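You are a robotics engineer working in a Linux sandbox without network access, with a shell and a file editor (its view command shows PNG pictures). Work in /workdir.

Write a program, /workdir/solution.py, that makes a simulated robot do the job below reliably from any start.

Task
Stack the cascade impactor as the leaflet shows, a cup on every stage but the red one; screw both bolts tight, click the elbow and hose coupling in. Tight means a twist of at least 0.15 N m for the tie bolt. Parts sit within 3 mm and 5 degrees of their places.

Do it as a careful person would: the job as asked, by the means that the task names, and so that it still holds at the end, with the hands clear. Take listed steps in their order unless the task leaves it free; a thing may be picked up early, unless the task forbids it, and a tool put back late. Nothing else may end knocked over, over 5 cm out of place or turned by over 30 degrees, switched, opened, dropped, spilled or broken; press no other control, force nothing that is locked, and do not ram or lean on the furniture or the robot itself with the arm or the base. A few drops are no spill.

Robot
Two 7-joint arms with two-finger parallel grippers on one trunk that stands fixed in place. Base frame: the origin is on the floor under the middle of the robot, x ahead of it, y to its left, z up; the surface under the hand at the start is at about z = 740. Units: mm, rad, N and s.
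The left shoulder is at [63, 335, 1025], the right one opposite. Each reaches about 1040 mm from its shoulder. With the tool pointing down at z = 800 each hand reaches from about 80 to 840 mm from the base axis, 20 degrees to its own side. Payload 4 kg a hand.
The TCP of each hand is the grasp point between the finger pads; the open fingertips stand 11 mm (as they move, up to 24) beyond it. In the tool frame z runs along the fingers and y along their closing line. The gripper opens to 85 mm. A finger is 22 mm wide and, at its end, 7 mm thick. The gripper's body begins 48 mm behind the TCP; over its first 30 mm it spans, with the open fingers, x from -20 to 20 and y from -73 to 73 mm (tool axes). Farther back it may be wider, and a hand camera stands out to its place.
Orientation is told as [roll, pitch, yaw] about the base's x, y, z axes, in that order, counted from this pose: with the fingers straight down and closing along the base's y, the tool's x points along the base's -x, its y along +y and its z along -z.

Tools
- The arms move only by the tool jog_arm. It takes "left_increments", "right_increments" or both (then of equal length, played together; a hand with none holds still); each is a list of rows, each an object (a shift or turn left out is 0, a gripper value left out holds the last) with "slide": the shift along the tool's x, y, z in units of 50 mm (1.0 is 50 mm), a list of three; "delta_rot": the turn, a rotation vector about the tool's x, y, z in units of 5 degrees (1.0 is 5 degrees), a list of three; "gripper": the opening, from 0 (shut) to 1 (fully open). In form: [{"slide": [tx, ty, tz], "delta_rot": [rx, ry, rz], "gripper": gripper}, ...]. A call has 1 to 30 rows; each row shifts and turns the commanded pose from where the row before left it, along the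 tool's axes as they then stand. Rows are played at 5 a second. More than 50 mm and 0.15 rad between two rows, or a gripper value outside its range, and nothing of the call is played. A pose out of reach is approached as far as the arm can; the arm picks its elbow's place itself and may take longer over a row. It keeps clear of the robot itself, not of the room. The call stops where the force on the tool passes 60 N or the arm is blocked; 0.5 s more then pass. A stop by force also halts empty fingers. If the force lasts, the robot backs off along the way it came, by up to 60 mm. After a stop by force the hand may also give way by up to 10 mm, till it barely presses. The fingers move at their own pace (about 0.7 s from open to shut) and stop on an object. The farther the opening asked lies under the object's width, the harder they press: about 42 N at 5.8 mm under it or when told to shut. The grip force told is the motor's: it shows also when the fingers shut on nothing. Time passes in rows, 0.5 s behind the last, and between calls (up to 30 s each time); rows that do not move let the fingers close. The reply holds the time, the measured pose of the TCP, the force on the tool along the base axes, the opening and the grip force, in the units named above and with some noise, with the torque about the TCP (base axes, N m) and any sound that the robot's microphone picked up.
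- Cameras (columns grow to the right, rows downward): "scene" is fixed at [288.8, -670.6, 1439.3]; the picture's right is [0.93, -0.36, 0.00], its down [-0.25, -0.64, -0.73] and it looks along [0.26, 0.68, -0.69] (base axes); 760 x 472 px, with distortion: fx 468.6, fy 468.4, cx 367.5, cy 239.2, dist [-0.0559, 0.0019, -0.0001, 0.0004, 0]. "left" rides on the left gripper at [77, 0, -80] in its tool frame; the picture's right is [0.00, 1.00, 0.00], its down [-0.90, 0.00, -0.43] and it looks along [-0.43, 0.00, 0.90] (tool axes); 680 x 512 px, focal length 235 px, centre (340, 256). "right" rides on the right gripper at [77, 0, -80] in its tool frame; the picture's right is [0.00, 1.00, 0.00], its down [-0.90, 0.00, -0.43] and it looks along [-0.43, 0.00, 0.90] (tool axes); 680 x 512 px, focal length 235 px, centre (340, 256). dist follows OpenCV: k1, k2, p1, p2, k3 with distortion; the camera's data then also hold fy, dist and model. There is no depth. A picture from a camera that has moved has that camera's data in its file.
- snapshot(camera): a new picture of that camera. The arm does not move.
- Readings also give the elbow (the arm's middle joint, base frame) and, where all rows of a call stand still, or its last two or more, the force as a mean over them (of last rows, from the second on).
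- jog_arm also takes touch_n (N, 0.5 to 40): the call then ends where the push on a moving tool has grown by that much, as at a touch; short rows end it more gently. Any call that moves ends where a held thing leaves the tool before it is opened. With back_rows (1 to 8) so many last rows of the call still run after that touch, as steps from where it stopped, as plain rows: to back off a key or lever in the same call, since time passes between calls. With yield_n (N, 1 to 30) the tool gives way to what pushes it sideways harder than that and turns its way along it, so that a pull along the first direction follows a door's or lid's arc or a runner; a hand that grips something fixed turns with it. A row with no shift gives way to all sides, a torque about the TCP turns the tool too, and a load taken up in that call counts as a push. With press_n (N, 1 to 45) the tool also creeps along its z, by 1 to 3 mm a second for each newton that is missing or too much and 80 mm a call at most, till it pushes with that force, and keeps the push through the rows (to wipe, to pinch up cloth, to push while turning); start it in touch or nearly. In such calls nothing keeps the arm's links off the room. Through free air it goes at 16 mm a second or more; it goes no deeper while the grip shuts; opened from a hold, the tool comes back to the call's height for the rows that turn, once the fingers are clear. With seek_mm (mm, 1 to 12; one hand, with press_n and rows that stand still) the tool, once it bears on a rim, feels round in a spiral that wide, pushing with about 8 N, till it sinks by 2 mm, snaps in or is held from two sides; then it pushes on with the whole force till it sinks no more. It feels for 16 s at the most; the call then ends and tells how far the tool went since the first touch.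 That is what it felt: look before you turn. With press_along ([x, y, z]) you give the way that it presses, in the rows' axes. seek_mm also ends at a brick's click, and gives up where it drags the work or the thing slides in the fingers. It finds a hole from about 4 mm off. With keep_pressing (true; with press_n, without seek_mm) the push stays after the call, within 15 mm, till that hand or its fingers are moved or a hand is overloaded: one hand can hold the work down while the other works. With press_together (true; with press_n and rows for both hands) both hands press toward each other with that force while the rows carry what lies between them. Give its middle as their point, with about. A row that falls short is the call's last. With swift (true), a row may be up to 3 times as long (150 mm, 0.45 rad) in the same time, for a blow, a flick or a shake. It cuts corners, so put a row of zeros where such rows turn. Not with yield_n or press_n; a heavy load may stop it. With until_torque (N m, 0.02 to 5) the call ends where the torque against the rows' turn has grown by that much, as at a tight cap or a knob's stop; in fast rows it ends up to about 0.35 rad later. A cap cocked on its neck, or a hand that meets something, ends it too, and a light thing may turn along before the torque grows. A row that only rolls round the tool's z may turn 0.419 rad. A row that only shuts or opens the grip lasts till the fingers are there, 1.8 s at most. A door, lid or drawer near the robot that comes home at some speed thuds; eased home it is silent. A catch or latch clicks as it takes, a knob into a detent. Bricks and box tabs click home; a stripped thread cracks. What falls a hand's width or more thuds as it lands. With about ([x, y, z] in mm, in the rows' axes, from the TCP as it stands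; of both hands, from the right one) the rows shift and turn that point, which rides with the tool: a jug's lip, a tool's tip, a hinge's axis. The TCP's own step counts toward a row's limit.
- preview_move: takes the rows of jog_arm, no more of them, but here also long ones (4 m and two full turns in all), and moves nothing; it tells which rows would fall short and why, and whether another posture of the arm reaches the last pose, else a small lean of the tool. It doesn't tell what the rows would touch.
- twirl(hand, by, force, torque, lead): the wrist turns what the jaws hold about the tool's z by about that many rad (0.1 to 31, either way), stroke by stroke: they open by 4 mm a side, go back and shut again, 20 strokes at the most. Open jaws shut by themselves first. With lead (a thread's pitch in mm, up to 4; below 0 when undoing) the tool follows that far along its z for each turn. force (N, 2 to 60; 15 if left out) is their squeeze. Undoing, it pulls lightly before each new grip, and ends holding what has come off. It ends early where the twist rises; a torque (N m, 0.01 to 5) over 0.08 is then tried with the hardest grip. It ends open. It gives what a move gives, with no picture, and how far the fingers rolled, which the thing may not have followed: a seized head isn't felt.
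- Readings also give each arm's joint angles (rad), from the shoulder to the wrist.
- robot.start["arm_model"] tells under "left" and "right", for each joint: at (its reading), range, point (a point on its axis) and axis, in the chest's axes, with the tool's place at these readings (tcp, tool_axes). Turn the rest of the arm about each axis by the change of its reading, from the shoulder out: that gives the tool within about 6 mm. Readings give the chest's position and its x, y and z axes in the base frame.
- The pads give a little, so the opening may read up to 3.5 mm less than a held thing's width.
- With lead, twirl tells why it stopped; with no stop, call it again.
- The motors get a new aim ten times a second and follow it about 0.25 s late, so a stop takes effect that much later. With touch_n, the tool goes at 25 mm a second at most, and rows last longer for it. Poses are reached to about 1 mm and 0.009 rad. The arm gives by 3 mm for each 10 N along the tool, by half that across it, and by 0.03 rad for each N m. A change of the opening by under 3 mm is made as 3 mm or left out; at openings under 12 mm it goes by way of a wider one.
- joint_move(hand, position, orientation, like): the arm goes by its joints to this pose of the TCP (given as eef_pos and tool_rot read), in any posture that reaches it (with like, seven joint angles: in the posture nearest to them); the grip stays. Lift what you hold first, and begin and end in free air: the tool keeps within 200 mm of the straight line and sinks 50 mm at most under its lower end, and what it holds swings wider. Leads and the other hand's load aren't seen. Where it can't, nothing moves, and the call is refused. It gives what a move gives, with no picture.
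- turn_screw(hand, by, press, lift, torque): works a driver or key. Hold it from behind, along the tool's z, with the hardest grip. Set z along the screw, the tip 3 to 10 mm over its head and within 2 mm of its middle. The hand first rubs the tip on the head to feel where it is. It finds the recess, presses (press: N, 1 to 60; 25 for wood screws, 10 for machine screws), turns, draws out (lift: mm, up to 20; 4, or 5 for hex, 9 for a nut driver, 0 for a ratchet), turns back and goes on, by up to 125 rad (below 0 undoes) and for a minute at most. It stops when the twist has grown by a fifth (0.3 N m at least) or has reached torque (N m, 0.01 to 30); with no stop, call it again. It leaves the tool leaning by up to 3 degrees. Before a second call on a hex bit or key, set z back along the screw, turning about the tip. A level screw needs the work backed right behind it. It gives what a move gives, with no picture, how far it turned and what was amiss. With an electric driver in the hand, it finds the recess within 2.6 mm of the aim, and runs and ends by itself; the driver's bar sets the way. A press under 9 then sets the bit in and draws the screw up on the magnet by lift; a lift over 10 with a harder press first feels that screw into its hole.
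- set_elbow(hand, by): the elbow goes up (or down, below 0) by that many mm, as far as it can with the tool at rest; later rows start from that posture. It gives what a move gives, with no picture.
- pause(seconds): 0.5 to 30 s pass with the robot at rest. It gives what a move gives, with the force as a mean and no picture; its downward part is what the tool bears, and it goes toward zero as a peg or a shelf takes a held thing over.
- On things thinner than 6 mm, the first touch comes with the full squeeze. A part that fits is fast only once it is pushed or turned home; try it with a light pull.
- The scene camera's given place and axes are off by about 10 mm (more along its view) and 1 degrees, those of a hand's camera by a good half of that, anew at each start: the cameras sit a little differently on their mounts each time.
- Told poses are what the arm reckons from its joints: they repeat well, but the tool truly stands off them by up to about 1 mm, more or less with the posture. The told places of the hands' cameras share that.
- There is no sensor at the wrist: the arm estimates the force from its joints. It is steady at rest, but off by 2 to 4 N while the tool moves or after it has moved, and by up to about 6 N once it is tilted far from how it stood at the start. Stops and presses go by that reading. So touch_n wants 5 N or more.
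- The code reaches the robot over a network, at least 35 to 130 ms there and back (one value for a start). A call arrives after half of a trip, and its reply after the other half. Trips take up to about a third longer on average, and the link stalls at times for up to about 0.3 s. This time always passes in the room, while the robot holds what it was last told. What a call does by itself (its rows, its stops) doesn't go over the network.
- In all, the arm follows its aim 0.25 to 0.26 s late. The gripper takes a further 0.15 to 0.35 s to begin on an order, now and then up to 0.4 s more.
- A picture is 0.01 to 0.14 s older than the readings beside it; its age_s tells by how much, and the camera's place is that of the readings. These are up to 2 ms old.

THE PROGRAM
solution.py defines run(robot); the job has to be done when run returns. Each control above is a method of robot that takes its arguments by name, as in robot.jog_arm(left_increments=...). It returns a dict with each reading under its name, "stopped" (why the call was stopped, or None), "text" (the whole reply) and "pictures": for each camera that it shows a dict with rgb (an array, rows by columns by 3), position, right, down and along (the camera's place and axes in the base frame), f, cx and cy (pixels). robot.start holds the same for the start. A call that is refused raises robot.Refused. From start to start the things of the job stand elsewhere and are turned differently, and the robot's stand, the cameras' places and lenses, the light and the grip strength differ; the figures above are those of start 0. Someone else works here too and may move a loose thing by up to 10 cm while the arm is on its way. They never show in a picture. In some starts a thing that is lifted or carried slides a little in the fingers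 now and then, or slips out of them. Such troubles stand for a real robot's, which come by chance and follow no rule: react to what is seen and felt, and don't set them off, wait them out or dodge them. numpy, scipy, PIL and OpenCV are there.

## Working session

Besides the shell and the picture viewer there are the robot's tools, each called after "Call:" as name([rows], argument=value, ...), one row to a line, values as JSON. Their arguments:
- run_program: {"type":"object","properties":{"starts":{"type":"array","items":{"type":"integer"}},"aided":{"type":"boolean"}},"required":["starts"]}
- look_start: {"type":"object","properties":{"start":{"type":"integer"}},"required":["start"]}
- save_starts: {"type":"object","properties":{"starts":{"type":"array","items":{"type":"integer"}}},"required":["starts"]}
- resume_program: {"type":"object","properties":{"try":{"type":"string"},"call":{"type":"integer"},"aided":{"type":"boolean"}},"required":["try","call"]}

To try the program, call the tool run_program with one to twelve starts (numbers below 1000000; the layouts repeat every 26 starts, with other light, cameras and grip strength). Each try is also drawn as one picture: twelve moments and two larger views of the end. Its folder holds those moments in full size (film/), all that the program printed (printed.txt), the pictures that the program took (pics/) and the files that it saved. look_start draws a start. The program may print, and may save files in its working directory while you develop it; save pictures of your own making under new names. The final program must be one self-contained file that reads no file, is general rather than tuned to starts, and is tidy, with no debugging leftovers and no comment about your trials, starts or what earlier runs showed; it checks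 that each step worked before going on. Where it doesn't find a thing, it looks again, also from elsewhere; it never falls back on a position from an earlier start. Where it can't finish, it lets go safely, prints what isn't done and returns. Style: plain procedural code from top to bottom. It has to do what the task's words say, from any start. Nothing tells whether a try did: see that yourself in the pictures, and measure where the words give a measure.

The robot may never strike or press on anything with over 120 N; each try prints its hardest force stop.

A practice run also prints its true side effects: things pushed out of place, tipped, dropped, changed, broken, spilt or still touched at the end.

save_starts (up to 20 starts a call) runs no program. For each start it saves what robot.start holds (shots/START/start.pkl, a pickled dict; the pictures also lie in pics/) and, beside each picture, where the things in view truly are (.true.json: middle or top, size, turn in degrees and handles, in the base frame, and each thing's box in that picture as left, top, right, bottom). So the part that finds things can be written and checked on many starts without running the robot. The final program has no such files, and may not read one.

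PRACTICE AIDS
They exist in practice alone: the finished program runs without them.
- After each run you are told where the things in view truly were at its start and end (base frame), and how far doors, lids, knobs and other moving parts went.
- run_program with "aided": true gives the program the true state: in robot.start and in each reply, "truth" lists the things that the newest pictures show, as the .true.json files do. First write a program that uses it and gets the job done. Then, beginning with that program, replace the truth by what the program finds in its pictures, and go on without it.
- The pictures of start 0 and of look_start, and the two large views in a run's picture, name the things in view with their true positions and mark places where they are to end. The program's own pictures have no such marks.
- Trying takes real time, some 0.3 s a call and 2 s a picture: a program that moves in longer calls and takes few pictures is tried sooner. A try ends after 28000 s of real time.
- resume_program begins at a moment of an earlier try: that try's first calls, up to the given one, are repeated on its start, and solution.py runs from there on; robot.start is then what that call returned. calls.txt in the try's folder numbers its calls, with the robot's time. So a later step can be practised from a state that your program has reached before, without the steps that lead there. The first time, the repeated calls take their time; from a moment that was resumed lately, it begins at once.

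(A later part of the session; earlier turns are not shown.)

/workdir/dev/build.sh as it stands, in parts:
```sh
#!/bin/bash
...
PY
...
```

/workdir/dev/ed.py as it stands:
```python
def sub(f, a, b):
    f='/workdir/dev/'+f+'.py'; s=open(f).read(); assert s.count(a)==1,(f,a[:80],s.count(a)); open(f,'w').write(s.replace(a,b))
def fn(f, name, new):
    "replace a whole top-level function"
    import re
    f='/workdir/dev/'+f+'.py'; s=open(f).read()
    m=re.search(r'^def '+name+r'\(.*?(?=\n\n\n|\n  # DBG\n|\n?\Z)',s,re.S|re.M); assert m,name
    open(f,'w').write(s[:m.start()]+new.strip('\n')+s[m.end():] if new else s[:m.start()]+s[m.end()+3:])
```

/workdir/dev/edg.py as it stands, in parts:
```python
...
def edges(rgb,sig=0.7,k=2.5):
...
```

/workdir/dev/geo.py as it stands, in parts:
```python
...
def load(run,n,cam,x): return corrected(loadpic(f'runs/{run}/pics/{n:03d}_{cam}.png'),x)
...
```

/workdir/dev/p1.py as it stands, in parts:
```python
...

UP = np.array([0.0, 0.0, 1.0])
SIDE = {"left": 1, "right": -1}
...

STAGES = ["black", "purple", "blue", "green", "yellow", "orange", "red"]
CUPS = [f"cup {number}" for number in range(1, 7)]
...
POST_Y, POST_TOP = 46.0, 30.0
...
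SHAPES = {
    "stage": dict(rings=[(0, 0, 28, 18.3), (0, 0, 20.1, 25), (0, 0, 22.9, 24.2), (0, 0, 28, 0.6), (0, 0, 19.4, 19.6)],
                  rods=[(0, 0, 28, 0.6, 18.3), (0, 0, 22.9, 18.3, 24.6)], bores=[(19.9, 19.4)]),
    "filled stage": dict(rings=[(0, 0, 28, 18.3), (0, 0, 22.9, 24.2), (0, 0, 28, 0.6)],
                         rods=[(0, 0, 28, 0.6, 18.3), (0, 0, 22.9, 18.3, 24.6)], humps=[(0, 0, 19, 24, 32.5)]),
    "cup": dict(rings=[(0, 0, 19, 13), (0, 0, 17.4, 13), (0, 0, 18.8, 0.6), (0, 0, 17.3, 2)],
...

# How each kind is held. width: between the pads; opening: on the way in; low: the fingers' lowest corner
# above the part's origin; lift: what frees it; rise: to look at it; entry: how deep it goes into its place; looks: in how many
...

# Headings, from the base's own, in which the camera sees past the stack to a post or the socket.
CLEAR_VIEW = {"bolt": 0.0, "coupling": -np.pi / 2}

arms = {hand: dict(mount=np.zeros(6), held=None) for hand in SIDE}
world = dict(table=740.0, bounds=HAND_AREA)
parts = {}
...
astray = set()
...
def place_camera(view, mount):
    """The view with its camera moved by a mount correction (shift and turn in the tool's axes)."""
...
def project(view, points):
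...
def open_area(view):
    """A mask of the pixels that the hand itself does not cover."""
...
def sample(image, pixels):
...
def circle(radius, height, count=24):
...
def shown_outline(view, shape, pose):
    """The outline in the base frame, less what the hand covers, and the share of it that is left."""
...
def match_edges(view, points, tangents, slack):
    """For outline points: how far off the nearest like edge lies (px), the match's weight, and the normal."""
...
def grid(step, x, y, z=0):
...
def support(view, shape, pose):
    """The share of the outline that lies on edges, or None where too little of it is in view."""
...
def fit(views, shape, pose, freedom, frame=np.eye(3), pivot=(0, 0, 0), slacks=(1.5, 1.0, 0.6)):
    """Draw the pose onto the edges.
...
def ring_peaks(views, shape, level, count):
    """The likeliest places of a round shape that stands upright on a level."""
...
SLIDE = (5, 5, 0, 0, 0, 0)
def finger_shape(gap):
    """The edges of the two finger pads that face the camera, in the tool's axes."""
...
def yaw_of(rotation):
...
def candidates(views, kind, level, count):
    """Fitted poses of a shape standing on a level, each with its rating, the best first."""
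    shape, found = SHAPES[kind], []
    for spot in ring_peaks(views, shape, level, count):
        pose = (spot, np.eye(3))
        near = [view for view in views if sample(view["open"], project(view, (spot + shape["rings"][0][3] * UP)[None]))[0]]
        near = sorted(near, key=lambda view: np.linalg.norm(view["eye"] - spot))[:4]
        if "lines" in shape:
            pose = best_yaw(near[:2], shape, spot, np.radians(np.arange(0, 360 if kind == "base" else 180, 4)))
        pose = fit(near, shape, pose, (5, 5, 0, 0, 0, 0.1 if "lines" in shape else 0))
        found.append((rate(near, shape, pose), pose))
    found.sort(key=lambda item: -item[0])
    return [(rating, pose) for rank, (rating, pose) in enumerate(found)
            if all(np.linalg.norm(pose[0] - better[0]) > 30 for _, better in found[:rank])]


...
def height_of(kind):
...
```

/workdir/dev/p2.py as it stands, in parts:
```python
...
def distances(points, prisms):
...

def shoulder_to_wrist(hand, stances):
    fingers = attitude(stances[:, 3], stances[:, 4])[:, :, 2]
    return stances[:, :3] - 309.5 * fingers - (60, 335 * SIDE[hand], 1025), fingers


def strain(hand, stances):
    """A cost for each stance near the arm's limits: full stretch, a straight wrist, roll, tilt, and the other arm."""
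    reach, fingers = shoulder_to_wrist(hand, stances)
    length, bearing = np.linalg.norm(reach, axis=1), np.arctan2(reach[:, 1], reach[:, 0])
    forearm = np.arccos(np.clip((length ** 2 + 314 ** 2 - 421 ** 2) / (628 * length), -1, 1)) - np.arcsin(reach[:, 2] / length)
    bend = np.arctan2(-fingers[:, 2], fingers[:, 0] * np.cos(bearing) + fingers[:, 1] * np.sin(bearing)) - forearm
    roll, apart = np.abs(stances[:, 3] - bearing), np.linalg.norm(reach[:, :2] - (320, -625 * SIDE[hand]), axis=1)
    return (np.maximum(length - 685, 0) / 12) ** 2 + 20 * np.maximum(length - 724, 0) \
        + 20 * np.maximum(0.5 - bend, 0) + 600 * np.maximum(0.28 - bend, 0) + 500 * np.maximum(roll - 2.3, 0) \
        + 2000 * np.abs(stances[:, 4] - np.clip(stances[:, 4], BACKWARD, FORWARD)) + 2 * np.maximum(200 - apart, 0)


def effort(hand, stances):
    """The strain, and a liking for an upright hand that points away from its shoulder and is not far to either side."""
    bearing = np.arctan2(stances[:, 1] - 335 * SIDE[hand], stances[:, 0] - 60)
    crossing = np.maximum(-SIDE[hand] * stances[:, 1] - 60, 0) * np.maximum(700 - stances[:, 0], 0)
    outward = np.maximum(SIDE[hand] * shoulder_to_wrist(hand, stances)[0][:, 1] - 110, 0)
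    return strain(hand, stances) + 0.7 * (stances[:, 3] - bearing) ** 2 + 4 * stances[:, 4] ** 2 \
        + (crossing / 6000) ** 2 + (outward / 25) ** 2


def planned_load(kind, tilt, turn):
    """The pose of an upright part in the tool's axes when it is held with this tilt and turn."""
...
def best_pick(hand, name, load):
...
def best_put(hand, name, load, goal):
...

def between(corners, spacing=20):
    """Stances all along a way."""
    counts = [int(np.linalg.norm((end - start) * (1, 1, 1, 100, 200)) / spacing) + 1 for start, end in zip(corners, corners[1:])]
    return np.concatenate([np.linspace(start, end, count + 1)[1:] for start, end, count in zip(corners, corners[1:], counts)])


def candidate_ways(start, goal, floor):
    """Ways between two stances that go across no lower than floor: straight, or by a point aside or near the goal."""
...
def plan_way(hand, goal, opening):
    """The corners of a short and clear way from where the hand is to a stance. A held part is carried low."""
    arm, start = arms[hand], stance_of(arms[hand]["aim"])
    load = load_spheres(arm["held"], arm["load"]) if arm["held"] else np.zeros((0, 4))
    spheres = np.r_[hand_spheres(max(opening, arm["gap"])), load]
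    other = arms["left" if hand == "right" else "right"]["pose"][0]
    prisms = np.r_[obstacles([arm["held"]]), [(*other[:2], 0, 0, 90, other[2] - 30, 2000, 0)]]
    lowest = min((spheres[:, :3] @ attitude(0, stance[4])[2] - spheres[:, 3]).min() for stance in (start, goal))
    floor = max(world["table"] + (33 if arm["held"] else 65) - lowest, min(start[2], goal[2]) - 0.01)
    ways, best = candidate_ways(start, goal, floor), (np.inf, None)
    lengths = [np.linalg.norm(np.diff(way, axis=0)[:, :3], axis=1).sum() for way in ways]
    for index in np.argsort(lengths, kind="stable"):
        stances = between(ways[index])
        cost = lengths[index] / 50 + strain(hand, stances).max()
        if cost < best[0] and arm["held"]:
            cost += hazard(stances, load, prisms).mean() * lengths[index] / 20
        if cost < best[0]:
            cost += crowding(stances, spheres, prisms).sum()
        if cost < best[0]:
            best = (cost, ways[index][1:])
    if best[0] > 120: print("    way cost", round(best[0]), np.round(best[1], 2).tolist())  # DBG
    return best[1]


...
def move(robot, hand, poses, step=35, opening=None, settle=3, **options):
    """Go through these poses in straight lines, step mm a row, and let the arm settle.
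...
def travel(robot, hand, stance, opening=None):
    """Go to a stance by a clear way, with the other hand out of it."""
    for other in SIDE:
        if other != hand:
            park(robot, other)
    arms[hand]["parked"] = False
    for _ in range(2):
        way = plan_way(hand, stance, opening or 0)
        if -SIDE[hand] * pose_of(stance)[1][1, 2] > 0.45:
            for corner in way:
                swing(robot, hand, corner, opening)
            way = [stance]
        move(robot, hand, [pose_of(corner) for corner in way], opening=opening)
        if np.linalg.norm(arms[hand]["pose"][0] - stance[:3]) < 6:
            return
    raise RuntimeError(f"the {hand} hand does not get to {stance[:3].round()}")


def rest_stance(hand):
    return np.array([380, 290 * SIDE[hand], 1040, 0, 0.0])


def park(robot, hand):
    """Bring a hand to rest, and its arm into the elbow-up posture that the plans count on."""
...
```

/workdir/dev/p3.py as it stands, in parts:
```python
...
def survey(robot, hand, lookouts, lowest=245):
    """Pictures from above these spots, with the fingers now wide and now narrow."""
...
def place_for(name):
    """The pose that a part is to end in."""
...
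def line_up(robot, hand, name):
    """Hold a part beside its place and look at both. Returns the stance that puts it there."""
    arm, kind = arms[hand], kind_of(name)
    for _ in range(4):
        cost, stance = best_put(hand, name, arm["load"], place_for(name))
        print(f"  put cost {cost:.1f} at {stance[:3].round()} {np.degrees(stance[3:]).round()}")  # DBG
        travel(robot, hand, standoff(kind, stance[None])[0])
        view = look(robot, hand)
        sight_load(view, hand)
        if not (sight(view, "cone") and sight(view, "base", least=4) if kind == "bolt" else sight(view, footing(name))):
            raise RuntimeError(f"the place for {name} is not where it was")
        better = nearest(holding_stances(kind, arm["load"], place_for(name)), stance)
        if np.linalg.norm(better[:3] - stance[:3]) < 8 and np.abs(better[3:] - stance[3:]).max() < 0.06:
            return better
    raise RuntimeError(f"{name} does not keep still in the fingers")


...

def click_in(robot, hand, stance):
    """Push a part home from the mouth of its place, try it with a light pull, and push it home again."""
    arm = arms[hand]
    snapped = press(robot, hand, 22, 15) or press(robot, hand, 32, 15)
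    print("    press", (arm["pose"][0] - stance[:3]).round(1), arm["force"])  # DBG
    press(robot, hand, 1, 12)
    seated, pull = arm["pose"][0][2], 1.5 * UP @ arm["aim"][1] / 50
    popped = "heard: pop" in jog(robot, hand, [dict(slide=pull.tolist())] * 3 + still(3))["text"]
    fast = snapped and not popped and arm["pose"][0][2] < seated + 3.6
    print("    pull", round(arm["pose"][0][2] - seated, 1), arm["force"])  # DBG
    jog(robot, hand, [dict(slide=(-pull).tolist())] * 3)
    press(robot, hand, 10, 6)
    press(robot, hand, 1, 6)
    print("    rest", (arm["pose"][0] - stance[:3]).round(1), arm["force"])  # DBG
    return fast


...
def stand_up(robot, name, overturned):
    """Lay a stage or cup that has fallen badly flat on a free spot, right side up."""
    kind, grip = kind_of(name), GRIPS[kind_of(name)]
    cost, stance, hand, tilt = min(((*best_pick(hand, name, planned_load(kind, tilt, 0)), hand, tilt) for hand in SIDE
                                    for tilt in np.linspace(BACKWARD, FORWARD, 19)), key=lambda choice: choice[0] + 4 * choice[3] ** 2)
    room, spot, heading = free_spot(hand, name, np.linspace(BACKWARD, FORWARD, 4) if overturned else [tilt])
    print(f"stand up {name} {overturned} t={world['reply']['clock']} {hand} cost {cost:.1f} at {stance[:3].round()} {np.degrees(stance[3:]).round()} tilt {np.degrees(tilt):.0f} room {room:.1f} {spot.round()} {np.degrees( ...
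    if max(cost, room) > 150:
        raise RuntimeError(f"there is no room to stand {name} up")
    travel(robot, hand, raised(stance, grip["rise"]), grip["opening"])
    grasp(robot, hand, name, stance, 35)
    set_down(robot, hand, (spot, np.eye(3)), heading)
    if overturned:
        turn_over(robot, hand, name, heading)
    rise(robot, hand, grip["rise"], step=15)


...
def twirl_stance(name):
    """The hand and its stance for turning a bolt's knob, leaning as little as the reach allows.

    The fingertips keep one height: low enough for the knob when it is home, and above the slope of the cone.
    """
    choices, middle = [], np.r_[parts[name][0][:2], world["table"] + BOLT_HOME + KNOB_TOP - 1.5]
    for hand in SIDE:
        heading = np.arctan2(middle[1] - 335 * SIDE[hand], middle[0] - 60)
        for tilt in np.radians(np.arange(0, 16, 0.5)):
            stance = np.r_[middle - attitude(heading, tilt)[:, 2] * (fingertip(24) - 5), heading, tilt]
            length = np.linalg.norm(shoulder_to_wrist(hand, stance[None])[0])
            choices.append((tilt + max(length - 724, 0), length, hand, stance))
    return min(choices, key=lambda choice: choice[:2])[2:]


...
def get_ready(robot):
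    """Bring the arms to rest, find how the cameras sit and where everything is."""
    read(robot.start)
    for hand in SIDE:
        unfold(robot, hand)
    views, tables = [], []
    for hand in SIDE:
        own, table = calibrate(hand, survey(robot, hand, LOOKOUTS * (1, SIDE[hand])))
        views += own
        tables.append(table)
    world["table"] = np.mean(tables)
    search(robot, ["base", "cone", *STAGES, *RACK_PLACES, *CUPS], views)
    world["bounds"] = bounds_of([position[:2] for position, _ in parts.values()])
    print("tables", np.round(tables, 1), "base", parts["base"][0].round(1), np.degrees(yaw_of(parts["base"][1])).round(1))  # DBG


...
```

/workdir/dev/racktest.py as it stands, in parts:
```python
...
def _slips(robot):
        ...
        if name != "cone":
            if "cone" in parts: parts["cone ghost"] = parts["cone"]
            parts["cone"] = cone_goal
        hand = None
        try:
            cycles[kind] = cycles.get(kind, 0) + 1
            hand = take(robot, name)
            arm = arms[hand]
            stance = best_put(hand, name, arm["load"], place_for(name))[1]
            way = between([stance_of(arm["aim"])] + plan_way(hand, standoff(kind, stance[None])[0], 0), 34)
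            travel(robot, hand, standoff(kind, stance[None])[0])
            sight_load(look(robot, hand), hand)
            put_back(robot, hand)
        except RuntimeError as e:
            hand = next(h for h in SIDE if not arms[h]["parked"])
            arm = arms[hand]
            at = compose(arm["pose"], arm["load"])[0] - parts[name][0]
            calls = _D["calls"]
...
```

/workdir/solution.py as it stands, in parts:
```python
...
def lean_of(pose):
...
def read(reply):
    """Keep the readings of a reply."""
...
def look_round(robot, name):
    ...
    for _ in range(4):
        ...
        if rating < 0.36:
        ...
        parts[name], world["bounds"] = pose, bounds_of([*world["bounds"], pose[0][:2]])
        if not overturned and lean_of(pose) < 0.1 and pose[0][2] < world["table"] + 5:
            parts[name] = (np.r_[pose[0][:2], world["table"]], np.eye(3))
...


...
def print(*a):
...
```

```bash
cd /workdir/dev; python - <<'EOF'
from ed import *
sub('p3','if not overturned and lean_of(pose) < 0.1 and','if not overturned and lean_of(pose) < 0.16 and')
EOF
cd ..; dev/build.sh clean; awk 'length>125{print FILENAME": "FNR": "length}' solution.py | wc -l; awk 'length>125{print FNR": "length": "$0}' solution.py; python - <<'EOF'
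import ast,re,collections
s=open('solution.py').read(); t=ast.parse(s)
names=collections.Counter(n.id for n in ast.walk(t) if isinstance(n,ast.Name))
for n in t.body:
    if isinstance(n,ast.FunctionDef):
        if names[n.name]==0: print('unused fn',n.name)
        loads={x.id for x in ast.walk(n) if isinstance(x,ast.Name) and isinstance(x.ctx,ast.Load)}
        st={x.id for x in ast.walk(n) if isinstance(x,ast.Name) and isinstance(x.ctx,ast.Store)}|{a.arg for a in n.args.args}
        if st-loads-{'_'}: print(n.name,'unused',st-loads-{'_'})
    if isinstance(n,ast.Assign):
        for x in ast.walk(n.targets[0]):
            if isinstance(x,ast.Name) and names[x.id]==1: print('unused const',x.id)
print(re.findall(r'\n\n\n\n.*',s), re.findall(r'[^\n]\n\ndef .*',s)[:20])
EOF
```

```text
1494 solution.py
10
107: 127: # above the part's origin; lift: what frees it; rise: to look at it; entry: how deep it goes into its place; looks: in how many
112: 131:     "cone": dict(width=28, opening=50, low=45, lift=30, rise=55, entry=6, looks=2, turns=range(0, 180, 10), tilts=range(0, 41, 5)),
394: 131:         lines.append([(11, y, tip - back) for y, back in ((inner, 3.3), (outer, 3.3), (outer, 37.3), (inner, 37.3), (inner, 3.3))])
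427: 127:                     if (support(view, SHAPES[kind], pose) or 0) < 0.42 or any(np.linalg.norm(pose[0] - t) < 35 for t in taken):
507: 126:         votes = np.minimum(np.roll(sides, 17, 1), np.roll(sides, -18, 1)) + (np.roll(ends, 55, 0) + np.roll(ends, -55, 0)) / 2
637: 127:     forearm = np.arccos(np.clip((length ** 2 + 314 ** 2 - 421 ** 2) / (628 * length), -1, 1)) - np.arcsin(reach[:, 2] / length)
741: 129:     counts = [int(np.linalg.norm((end - start) * (1, 1, 1, 100, 200)) / spacing) + 1 for start, end in zip(corners, corners[1:])]
742: 126:     return np.concatenate([np.linspace(start, end, count + 1)[1:] for start, end, count in zip(corners, corners[1:], counts)])
1189: 129:     spots = [centre + out * outward - front * parts["base"][1][:, 0] for out, front in ((76, 25), (76, 0), (66, 0), (POST_Y, 0))]
1339: 135:                                     for tilt in np.linspace(BACKWARD, FORWARD, 19)), key=lambda choice: choice[0] + 4 * choice[3] ** 2)
line_up unused {'cost'}
click_in unused {'stance'}
unused fn run
[] ['s\n\ndef find_edges(rgb):', 's\n\ndef circle(radius, height, count=24):', 's\n\ndef yawed(angle):', '.\n\ndef attitude(heading, tilt):', 'g\n\ndef read(reply):', 's\n\ndef survey(robot, hand, lookouts, lowest=245):', 'g\n\ndef nearest(stances, stance):', 'b\n\ndef get_ready(robot):']
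```

```bash
cd /workdir; awk 'length>120 && length<=125{print FNR": "$0}' solution.py
```

```text
87:                   + [[(x0, s * r, 56), (x1, s * r, 56)] for s in (1, -1) for x0, x1, r in ((15, 27, 11), (27, 42, 13.4))],
114:     "elbow": dict(width=28, opening=50, low=47, lift=28, rise=45, entry=12.5, looks=1, turns=[180], tilts=range(0, 36, 5)),
115:     "coupling": dict(width=9, opening=30, low=26, lift=25, rise=45, entry=11, looks=24, turns=[0], tilts=range(-25, -14, 5)),
331:                 pull = np.c_[normals, -(normals * local[:, :2]).sum(1) / depth[:, 0]] @ view["axes"].T * view["f"] / depth
364:     """For each level, a map of how the edges vote for the shape's origin by its first two rings, set across this axis."""
433:                     sightings.append((number, same[0] if same else len(marks) - 1, *project(view, pose[0] + height * UP)))
480:         near = [view for view in views if sample(view["open"], project(view, (spot + shape["rings"][0][3] * UP)[None]))[0]]
609:     return np.array([(x, y, 500, 500, 0, 0, 2000, 0) for x, y in ((far + 600, 0), (far, left + 590), (far, right - 590))])
669:     first = np.arctan2(axis[1], axis[0]) if lean_of(pose) > 0.1 else yaw_of(pose[1]) - yaw_of(attitude(0, tilt) @ load[1])
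753:             stops += [last + np.r_[aside, 0, 0] for aside in np.r_[np.zeros((1, 3)), circle(60, 0, 8), circle(130, 0, 8)]]
1026:                 strengths = votes[tuple(cells.T)] * (distances(spots + rotation[:, 2] * height_of(kind), known).min(1) > 2)
1034:     Returns the likeliest: its rating, its pose as a disc with the upper face up, and whether that face is the underside.
1239:     move(robot, hand, [(position + 2 * UP, rotation), (position + 2 * UP + inward, rotation), (position + inward, rotation)],
```

```bash
cd /workdir/dev; cp p1.py p1_034.bak; cp p2.py p2_034.bak; cp p3.py p3_034.bak; python - <<'EOF'
from ed import *
sub('p1','''                  + [[(x0, s * r, 56), (x1, s * r, 56)] for s in (1, -1) for x0, x1, r in ((15, 27, 11), (27, 42, 13.4))],
''','''                  + [[(x0, y, 56), (x1, y, 56)] for x0, x1, r in ((15, 27, 11), (27, 42, 13.4)) for y in (r, -r)],
''')
s=open('p1.py').read()
a=s.index('# How each kind is held.'); b=s.index('# Headings, from the base')
s=s[:a]+'''# How each kind is held. width: between the pads; opening: on the way in; low: the fingers' lowest corner above
# the part's origin; lift: what frees it; rise: to look at it; entry: how deep it goes into its place;
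# looks: in how many turns about its axis it looks alike; turns and tilts: the hand's choices, in degrees.
ROUND = dict(looks=24, turns=[0])
GRIPS = {
    "stage": dict(ROUND, width=56, opening=76, low=4, lift=30, rise=55, entry=6, tilts=range(0, 41, 5)),
    "cup": dict(ROUND, width=38, opening=58, low=5.2, lift=30, rise=55, entry=5.5, tilts=range(0, 41, 5)),
    "bolt": dict(ROUND, width=24, opening=44, low=176, lift=52, rise=30, entry=2, tilts=range(0, 31, 5)),
    "coupling": dict(ROUND, width=9, opening=30, low=26, lift=25, rise=45, entry=11, tilts=range(-25, -14, 5)),
    "cone": dict(width=28, opening=50, low=45, lift=30, rise=55, entry=6, tilts=range(0, 41, 5),
                 looks=2, turns=range(0, 180, 10)),
    "elbow": dict(width=28, opening=50, low=47, lift=28, rise=45, entry=12.5, tilts=range(0, 36, 5),
                  looks=1, turns=[180]),
}

'''+s[b:]
a=s.index('UP = np.array'); b=s.index('STAGES = [')
s=s[:a]+'''# The robot.
UP = np.array([0.0, 0.0, 1.0])
SIDE = {"left": 1, "right": -1}
SHOULDERS = {hand: np.array([60.0, 335.0 * side, 1025.0]) for hand, side in SIDE.items()}
RESTS = {hand: np.array([380.0, 290.0 * side, 1040.0, 0.0, 0.0]) for hand, side in SIDE.items()}
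REST_JOINTS = [0.12, 0.05, 0.0, 1.82, 0.0, 1.26, -0.12]
UPPER_ARM, FOREARM, WRIST_TO_TCP, FULL_REACH = 421.0, 314.0, 309.5, 724.0
FORWARD, BACKWARD = np.radians([50, -40])
HOVER, RELEASE = 24.0, 11.0

# Where parts are looked for, where the hands may go, and where the left hand looks from (the right one opposite).
WORK_AREA = np.array([[380.0, -640.0], [940.0, 640.0]])
HAND_AREA = np.array([[400.0, -510.0], [870.0, 510.0]])
LOOKOUTS = np.array([(480, 300), (630, 300), (630, 90), (480, 90)])
OTHER_LOOKOUTS = np.array([(560, 400), (690, 200), (560, 10), (430, 200)])
CLOSE_LOOKOUTS = np.array([(-110, -55), (-25, -55), (-25, 55), (-110, 55)])

# The impactor. A seat is the height of a part's origin above that of the part it goes onto.
'''+s[b:]
open('p1.py','w').write(s)
sub('p1','''arms = {hand: dict(mount''','''# What is known: of each arm, of the table, the pose of each part, which parts are in place and which have gone astray.
arms = {hand: dict(mount''')
sub('p1','''                pull = np.c_[normals, -(normals * local[:, :2]).sum(1) / depth[:, 0]] @ view["axes"].T * view["f"] / depth
''','''                pull = np.c_[normals, -(normals * local[:, :2]).sum(1) / depth[:, 0]] * view["f"] / depth
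                pull = pull @ view["axes"].T
''')
sub('p1','''"""For each level, a map of how the edges vote for the shape's origin by its first two rings, set across this axis."""''','''"""For each level, a map of the edges' votes for the origin of a shape whose first two rings have this axis."""''')
sub('p1','''        lines.append([(11, y, tip - back) for y, back in ((inner, 3.3), (outer, 3.3), (outer, 37.3), (inner, 37.3), (inner, 3.3))])
''','''        corners = [(inner, 3.3), (outer, 3.3), (outer, 37.3), (inner, 37.3), (inner, 3.3)]
        lines.append([(11, y, tip - back) for y, back in corners])
''')
fn('p1','calibrate','''
def remounted(views, mount):
    views = [place_camera(view, mount) for view in views]
    return [dict(view, open=open_area(view)) for view in views]


def finger_edges(view):
    """Points on the fingers, the pixels where they are seen, and the weighted normals of those edges."""
    shape = finger_shape(view["gap"])
    pose = fit([view], shape, view["tool"], (3, 3, 3, 0, 0, 0))
    points, tangents, _ = shown_outline(view, shape, pose)
    offset, weight, normals = match_edges(view, points, tangents, 0.6)
    pixels = project(view, points) + offset[:, None] * normals
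    return points - pose[0] + view["tool"][0], pixels, normals * 0.25 * np.sqrt(weight)[:, None]


def landmarks(views, table):
    """The stages and cups in these views as marks (x, y, height), and their sightings (view, mark, column, row)."""
    marks, sightings = [], []
    for number, view in enumerate(views):
        taken = []
        for shape, height in ((SHAPES["stage"], 20), (SHAPES["cup"], 11)):
            for spot in ring_peaks([view], shape, table, 9):
                pose = fit([view], shape, (spot, np.eye(3)), SLIDE)
                if (support(view, shape, pose) or 0) < 0.42 or any(np.linalg.norm(pose[0] - t) < 35 for t in taken):
                    continue
                taken.append(pose[0])
                mark = np.r_[pose[0][:2], height]
                index = next((i for i, known in enumerate(marks) if np.linalg.norm(known - mark) < 8), len(marks))
                if index == len(marks):
                    marks.append(mark)
                sightings.append((number, index, *project(view, pose[0] + height * UP)))
    return np.reshape(marks, (-1, 3)), np.reshape(sightings, (-1, 4))


def mount_misfit(guess, views, fingers, marks, sightings):
    """The errors left by a guess at the mount, the table's height and the places of the marks."""
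    places = np.c_[guess[7:].reshape(-1, 2), marks[:, 2] + guess[6]]
    errors = [guess[:3] / 50, guess[3:6] / 0.08, [(guess[6] - world["table"]) / 30]]
    for number, (view, (points, pixels, normals)) in enumerate(zip(views, fingers)):
        view, seen = place_camera(view, guess[:6]), sightings[sightings[:, 0] == number]
        errors.append((project(view, places[seen[:, 1].astype(int)]) - seen[:, 2:]).ravel())
        errors.append(((project(view, points) - pixels) * normals).sum(1))
    return np.concatenate(errors)


def calibrate(views):
    """Find how a camera sits on its hand, from the fingers and from round parts seen in several views.

    Returns the correction of the mount and the height of the table.
    """
    axes = views[0]["tool"][1]
    shifts = grid(1.5, 13, 13, 13)
    score = np.zeros(len(shifts))
    for view in views:
        points, tangents, _ = shown_outline(view, finger_shape(view["gap"]), view["tool"])
        score += match_edges(view, points[::4] - (shifts @ axes.T)[:, None], tangents[::4], 1.5)[1].sum(1)
    mount, table = np.r_[shifts[score.argmax()], 0, 0, 0], world["table"]
    for _ in range(2):
        views = remounted(views, mount)
        fingers, (marks, sightings) = [finger_edges(view) for view in views], landmarks(views, table)
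        guess = np.r_[mount, table, marks[:, :2].ravel()]
        for scale in (2.0, 0.3):
            guess = least_squares(mount_misfit, guess, loss="cauchy", f_scale=scale, x_scale="jac",
                                  args=(views, fingers, marks, sightings)).x
        mount, table = guess[:6], guess[6]
    return mount, table
''')
sub('p3','''        own, table = calibrate(hand, survey(robot, hand, LOOKOUTS * (1, SIDE[hand])))
        views += own
''','''        own = survey(robot, hand, LOOKOUTS * (1, SIDE[hand]))
        arms[hand]["mount"], table = calibrate(own)
        views += remounted(own, arms[hand]["mount"])
''')
sub('p1','''        pose = (spot, np.eye(3))
        near = [view for view in views if sample(view["open"], project(view, (spot + shape["rings"][0][3] * UP)[None]))[0]]
''','''        pose, top = (spot, np.eye(3)), spot + shape["rings"][0][3] * UP
        near = [view for view in views if sample(view["open"], project(view, top[None]))[0]]
''')
sub('p1','''        votes = np.minimum(np.roll(sides, 17, 1), np.roll(sides, -18, 1)) + (np.roll(ends, 55, 0) + np.roll(ends, -55, 0)) / 2
''','''        votes = np.minimum(np.roll(sides, 17, 1), np.roll(sides, -18, 1))
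        votes += (np.roll(ends, 55, 0) + np.roll(ends, -55, 0)) / 2
''')
sub('p2','''    return np.array([(x, y, 500, 500, 0, 0, 2000, 0) for x, y in ((far + 600, 0), (far, left + 590), (far, right - 590))])
''','''    middles = [(far + 600, 0), (far, left + 590), (far, right - 590)]
    return np.array([(x, y, 500, 500, 0, 0, 2000, 0) for x, y in middles])
''')
fn('p2','shoulder_to_wrist','''
def bearing_of(hand, points):
    """The direction in which points lie from a shoulder."""
    return np.arctan2(points[..., 1] - SHOULDERS[hand][1], points[..., 0] - SHOULDERS[hand][0])


def wrists_of(stances):
    return stances[..., :3] - WRIST_TO_TCP * attitude(stances[..., 3], stances[..., 4])[..., 2]
''')
fn('p2','strain','''
def strain(hand, stances):
    """A cost for each stance near the arm's limits: full stretch, a straight wrist, roll, tilt, and the other arm."""
    wrists, fingers = wrists_of(stances), attitude(stances[:, 3], stances[:, 4])[:, :, 2]
    length, bearing = np.linalg.norm(wrists - SHOULDERS[hand], axis=1), bearing_of(hand, wrists)
    slope = np.arccos(np.clip((length ** 2 + FOREARM ** 2 - UPPER_ARM ** 2) / (2 * FOREARM * length), -1, 1)) \\
        - np.arcsin((wrists[:, 2] - SHOULDERS[hand][2]) / length)
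    bend = np.arctan2(-fingers[:, 2], fingers[:, 0] * np.cos(bearing) + fingers[:, 1] * np.sin(bearing)) - slope
    apart = np.linalg.norm(wrists[:, :2] - RESTS[other_hand(hand)][:2], axis=1)
    return (np.maximum(length - 685, 0) / 12) ** 2 + 20 * np.maximum(length - FULL_REACH, 0) \\
        + 20 * np.maximum(0.5 - bend, 0) + 600 * np.maximum(0.28 - bend, 0) \\
        + 500 * np.maximum(np.abs(stances[:, 3] - bearing) - 2.3, 0) \\
        + 2000 * np.abs(stances[:, 4] - np.clip(stances[:, 4], BACKWARD, FORWARD)) + 2 * np.maximum(200 - apart, 0)
''')
fn('p2','effort','''
def effort(hand, stances):
    """The strain, and a liking for an upright hand that points away from its shoulder and is not far to either side."""
    crossing = np.maximum(-SIDE[hand] * stances[:, 1] - 60, 0) * np.maximum(700 - stances[:, 0], 0)
    outward = np.maximum(SIDE[hand] * wrists_of(stances)[:, 1] - 445, 0)
    return strain(hand, stances) + 0.7 * (stances[:, 3] - bearing_of(hand, stances)) ** 2 + 4 * stances[:, 4] ** 2 \\
        + (crossing / 6000) ** 2 + (outward / 25) ** 2
''')
sub('p2','''def attitude(heading, tilt):''','''def other_hand(hand):
    return "left" if hand == "right" else "right"


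def attitude(heading, tilt):''')
sub('p2','''other = arms["left" if hand == "right" else "right"]["pose"][0]''','''other = arms[other_hand(hand)]["pose"][0]''')
sub('p2','''    for other in SIDE:
        if other != hand:
            park(robot, other)
''','''    park(robot, other_hand(hand))
''')
fn('p2','rest_stance','')
s=open('p2.py').read().replace('rest_stance(hand)','RESTS[hand]'); open('p2.py','w').write(s)
sub('p3','''        heading = np.arctan2(middle[1] - 335 * SIDE[hand], middle[0] - 60)
''','''        heading = bearing_of(hand, middle)
''')
sub('p3','''            length = np.linalg.norm(shoulder_to_wrist(hand, stance[None])[0])
            choices.append((tilt + max(length - 724, 0), length, hand, stance))
''','''            length = np.linalg.norm(wrists_of(stance) - SHOULDERS[hand])
            choices.append((tilt + max(length - FULL_REACH, 0), length, hand, stance))
''')
sub('p2','''    first = np.arctan2(axis[1], axis[0]) if lean_of(pose) > 0.1 else yaw_of(pose[1]) - yaw_of(attitude(0, tilt) @ load[1])
''','''    if lean_of(pose) > 0.1:
        first = np.arctan2(axis[1], axis[0])
    else:
        first = yaw_of(pose[1]) - yaw_of(attitude(0, tilt) @ load[1])
''')
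fn('p2','between','''
def between(corners, spacing=20):
    """Stances all along a way."""
    legs = [np.linspace(start, end, int(np.linalg.norm((end - start) * (1, 1, 1, 100, 200)) / spacing) + 2)[1:]
            for start, end in zip(corners, corners[1:])]
    return np.concatenate(legs)
''')
sub('p2','''            stops += [last + np.r_[aside, 0, 0] for aside in np.r_[np.zeros((1, 3)), circle(60, 0, 8), circle(130, 0, 8)]]
''','''            stops += [last + np.r_[aside, 0, 0] for aside in np.r_[[0 * UP], circle(60, 0, 8), circle(130, 0, 8)]]
''')
sub('p3','''                strengths = votes[tuple(cells.T)] * (distances(spots + rotation[:, 2] * height_of(kind), known).min(1) > 2)
''','''                clear = distances(spots + rotation[:, 2] * height_of(kind), known).min(1) > 2
                strengths = votes[tuple(cells.T)] * clear
''')
sub('p3','''    Returns the likeliest: its rating, its pose as a disc with the upper face up, and whether that face is the underside.''','''    Returns the best rating, the pose of the part taken as a plain disc, and whether its underside is up.''')
sub('p3','''    spots = [centre + out * outward - front * parts["base"][1][:, 0] for out, front in ((76, 25), (76, 0), (66, 0), (POST_Y, 0))]
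''','''    front = -parts["base"][1][:, 0]
    spots = [centre + out * outward + ahead * front for out, ahead in ((76, 25), (76, 0), (66, 0), (POST_Y, 0))]
''')
sub('p3','''    move(robot, hand, [(position + 2 * UP, rotation), (position + 2 * UP + inward, rotation), (position + inward, rotation)],
         step=3, settle=2)
''','''    move(robot, hand, [(position + shift, rotation) for shift in (2 * UP, 2 * UP + inward, inward)], step=3, settle=2)
''')
sub('p3','''    cost, stance, hand, tilt = min(((*best_pick(hand, name, planned_load(kind, tilt, 0)), hand, tilt) for hand in SIDE
                                    for tilt in np.linspace(BACKWARD, FORWARD, 19)), key=lambda choice: choice[0] + 4 * choice[3] ** 2)
''','''    choices = [(*best_pick(hand, name, planned_load(kind, tilt, 0)), hand, tilt)
               for hand in SIDE for tilt in np.linspace(BACKWARD, FORWARD, 19)]
    cost, stance, hand, tilt = min(choices, key=lambda choice: choice[0] + 4 * choice[3] ** 2)
''')
sub('p3','''        cost, stance = best_put(hand, name, arm["load"], place_for(name))
        print(f"  put cost {cost:.1f} at''','''        stance = best_put(hand, name, arm["load"], place_for(name))[1]
        print(f"  put cost {best_put(hand, name, arm['load'], place_for(name))[0]:.1f} at''')
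s=open('p3.py').read().replace('click_in(robot, hand, stance)','click_in(robot, hand)').replace('''print("    press", (arm["pose"][0] - stance[:3]).round(1)''','''print("    press", arm["pose"][0].round(1)''').replace('''print("    rest", (arm["pose"][0] - stance[:3]).round(1)''','''print("    rest", arm["pose"][0].round(1)'''); open('p3.py','w').write(s)
EOF
cd ..; dev/build.sh clean; awk 'length>120{print FNR": "length": "$0}' solution.py; grep -n "shoulder_to_wrist\|rest_stance" solution.py; cd dev; cat t10.py | head -40; git -C /workdir status 2>/dev/null | head -2
```

```text
1530 solution.py
from t4 import *
import t4
log=[]
_pw=M.plan_way
def pw(h,g,op):
    w=_pw(h,g,op); a=M.arms[h]
    if a['held']:
        st=M.between([M.stance_of(a['aim'])]+list(w),5); ld=M.load_spheres(a['held'],a['load']); pr=M.obstacles([a['held']])
        fall=st[:,2]+(M.attitude(0,st[:,4])[:,2]@ld[:,:3].T).min(1)-M.world['table']
        sp=np.r_[M.hand_spheres(a['gap']),ld]
        cen=st[:,None,:3]+sp[:,:3]@M.attitude(st[:,3],st[:,4]).transpose(0,2,1)
        cl=(M.distances(cen,pr)-sp[:,3:]).min()
        over=M.hazard(st,ld,pr)-fall/60>0.9
        log.append(f"{a['held'][:5]} L{len(st)*5} low{(fall<52).mean():.1f} over{over.mean():.1f} cl{cl:.0f}")
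    return w
M.plan_way=pw
for s in sys.argv[1:]:
    st=pickle.load(open(f'/workdir/runs/021_start{s}/state_01.pkl','rb')); log.clear()
    sim(st['parts'],st['world'],s); print('   ',' | '.join(log))
```

```bash
cd /workdir; ls; ls dev; wc -l solution.py; python -c "import ast;ast.parse(open('solution.py').read())"; python -m pyflakes solution.py 2>&1 | head
```

```text
__pycache__
dev
pics
runs
shots
solution.py
start0
view
Q.pkl
Q2.pkl
ba.py
build.sh
cal004l.npy
cal006r.npy
carrytest.py
droptest.py
ed.py
edg.py
fing.py
fing2.py
fliptest.py
geo.py
head.py
kin.py
lib.py
mont.py
off.py
p1.py
p1_028.bak
p1_034.bak
p2.py
p2_028.bak
p2_034.bak
p3.py
p3_028.bak
p3_034.bak
probe.py
racktest.py
resfall.sh
sliptest.py
sol.py
survey.py
t1.py
t10.py
t11.py
t12.py
t13.py
t14.py
t15.py
t16.py
t2.py
t3.py
t4.py
t5.py
t6.py
t7.py
t8.py
t9.py
truecal.pkl
truth.pkl
wrap.py
1530 solution.py
python3.13: No module named pyflakes
```

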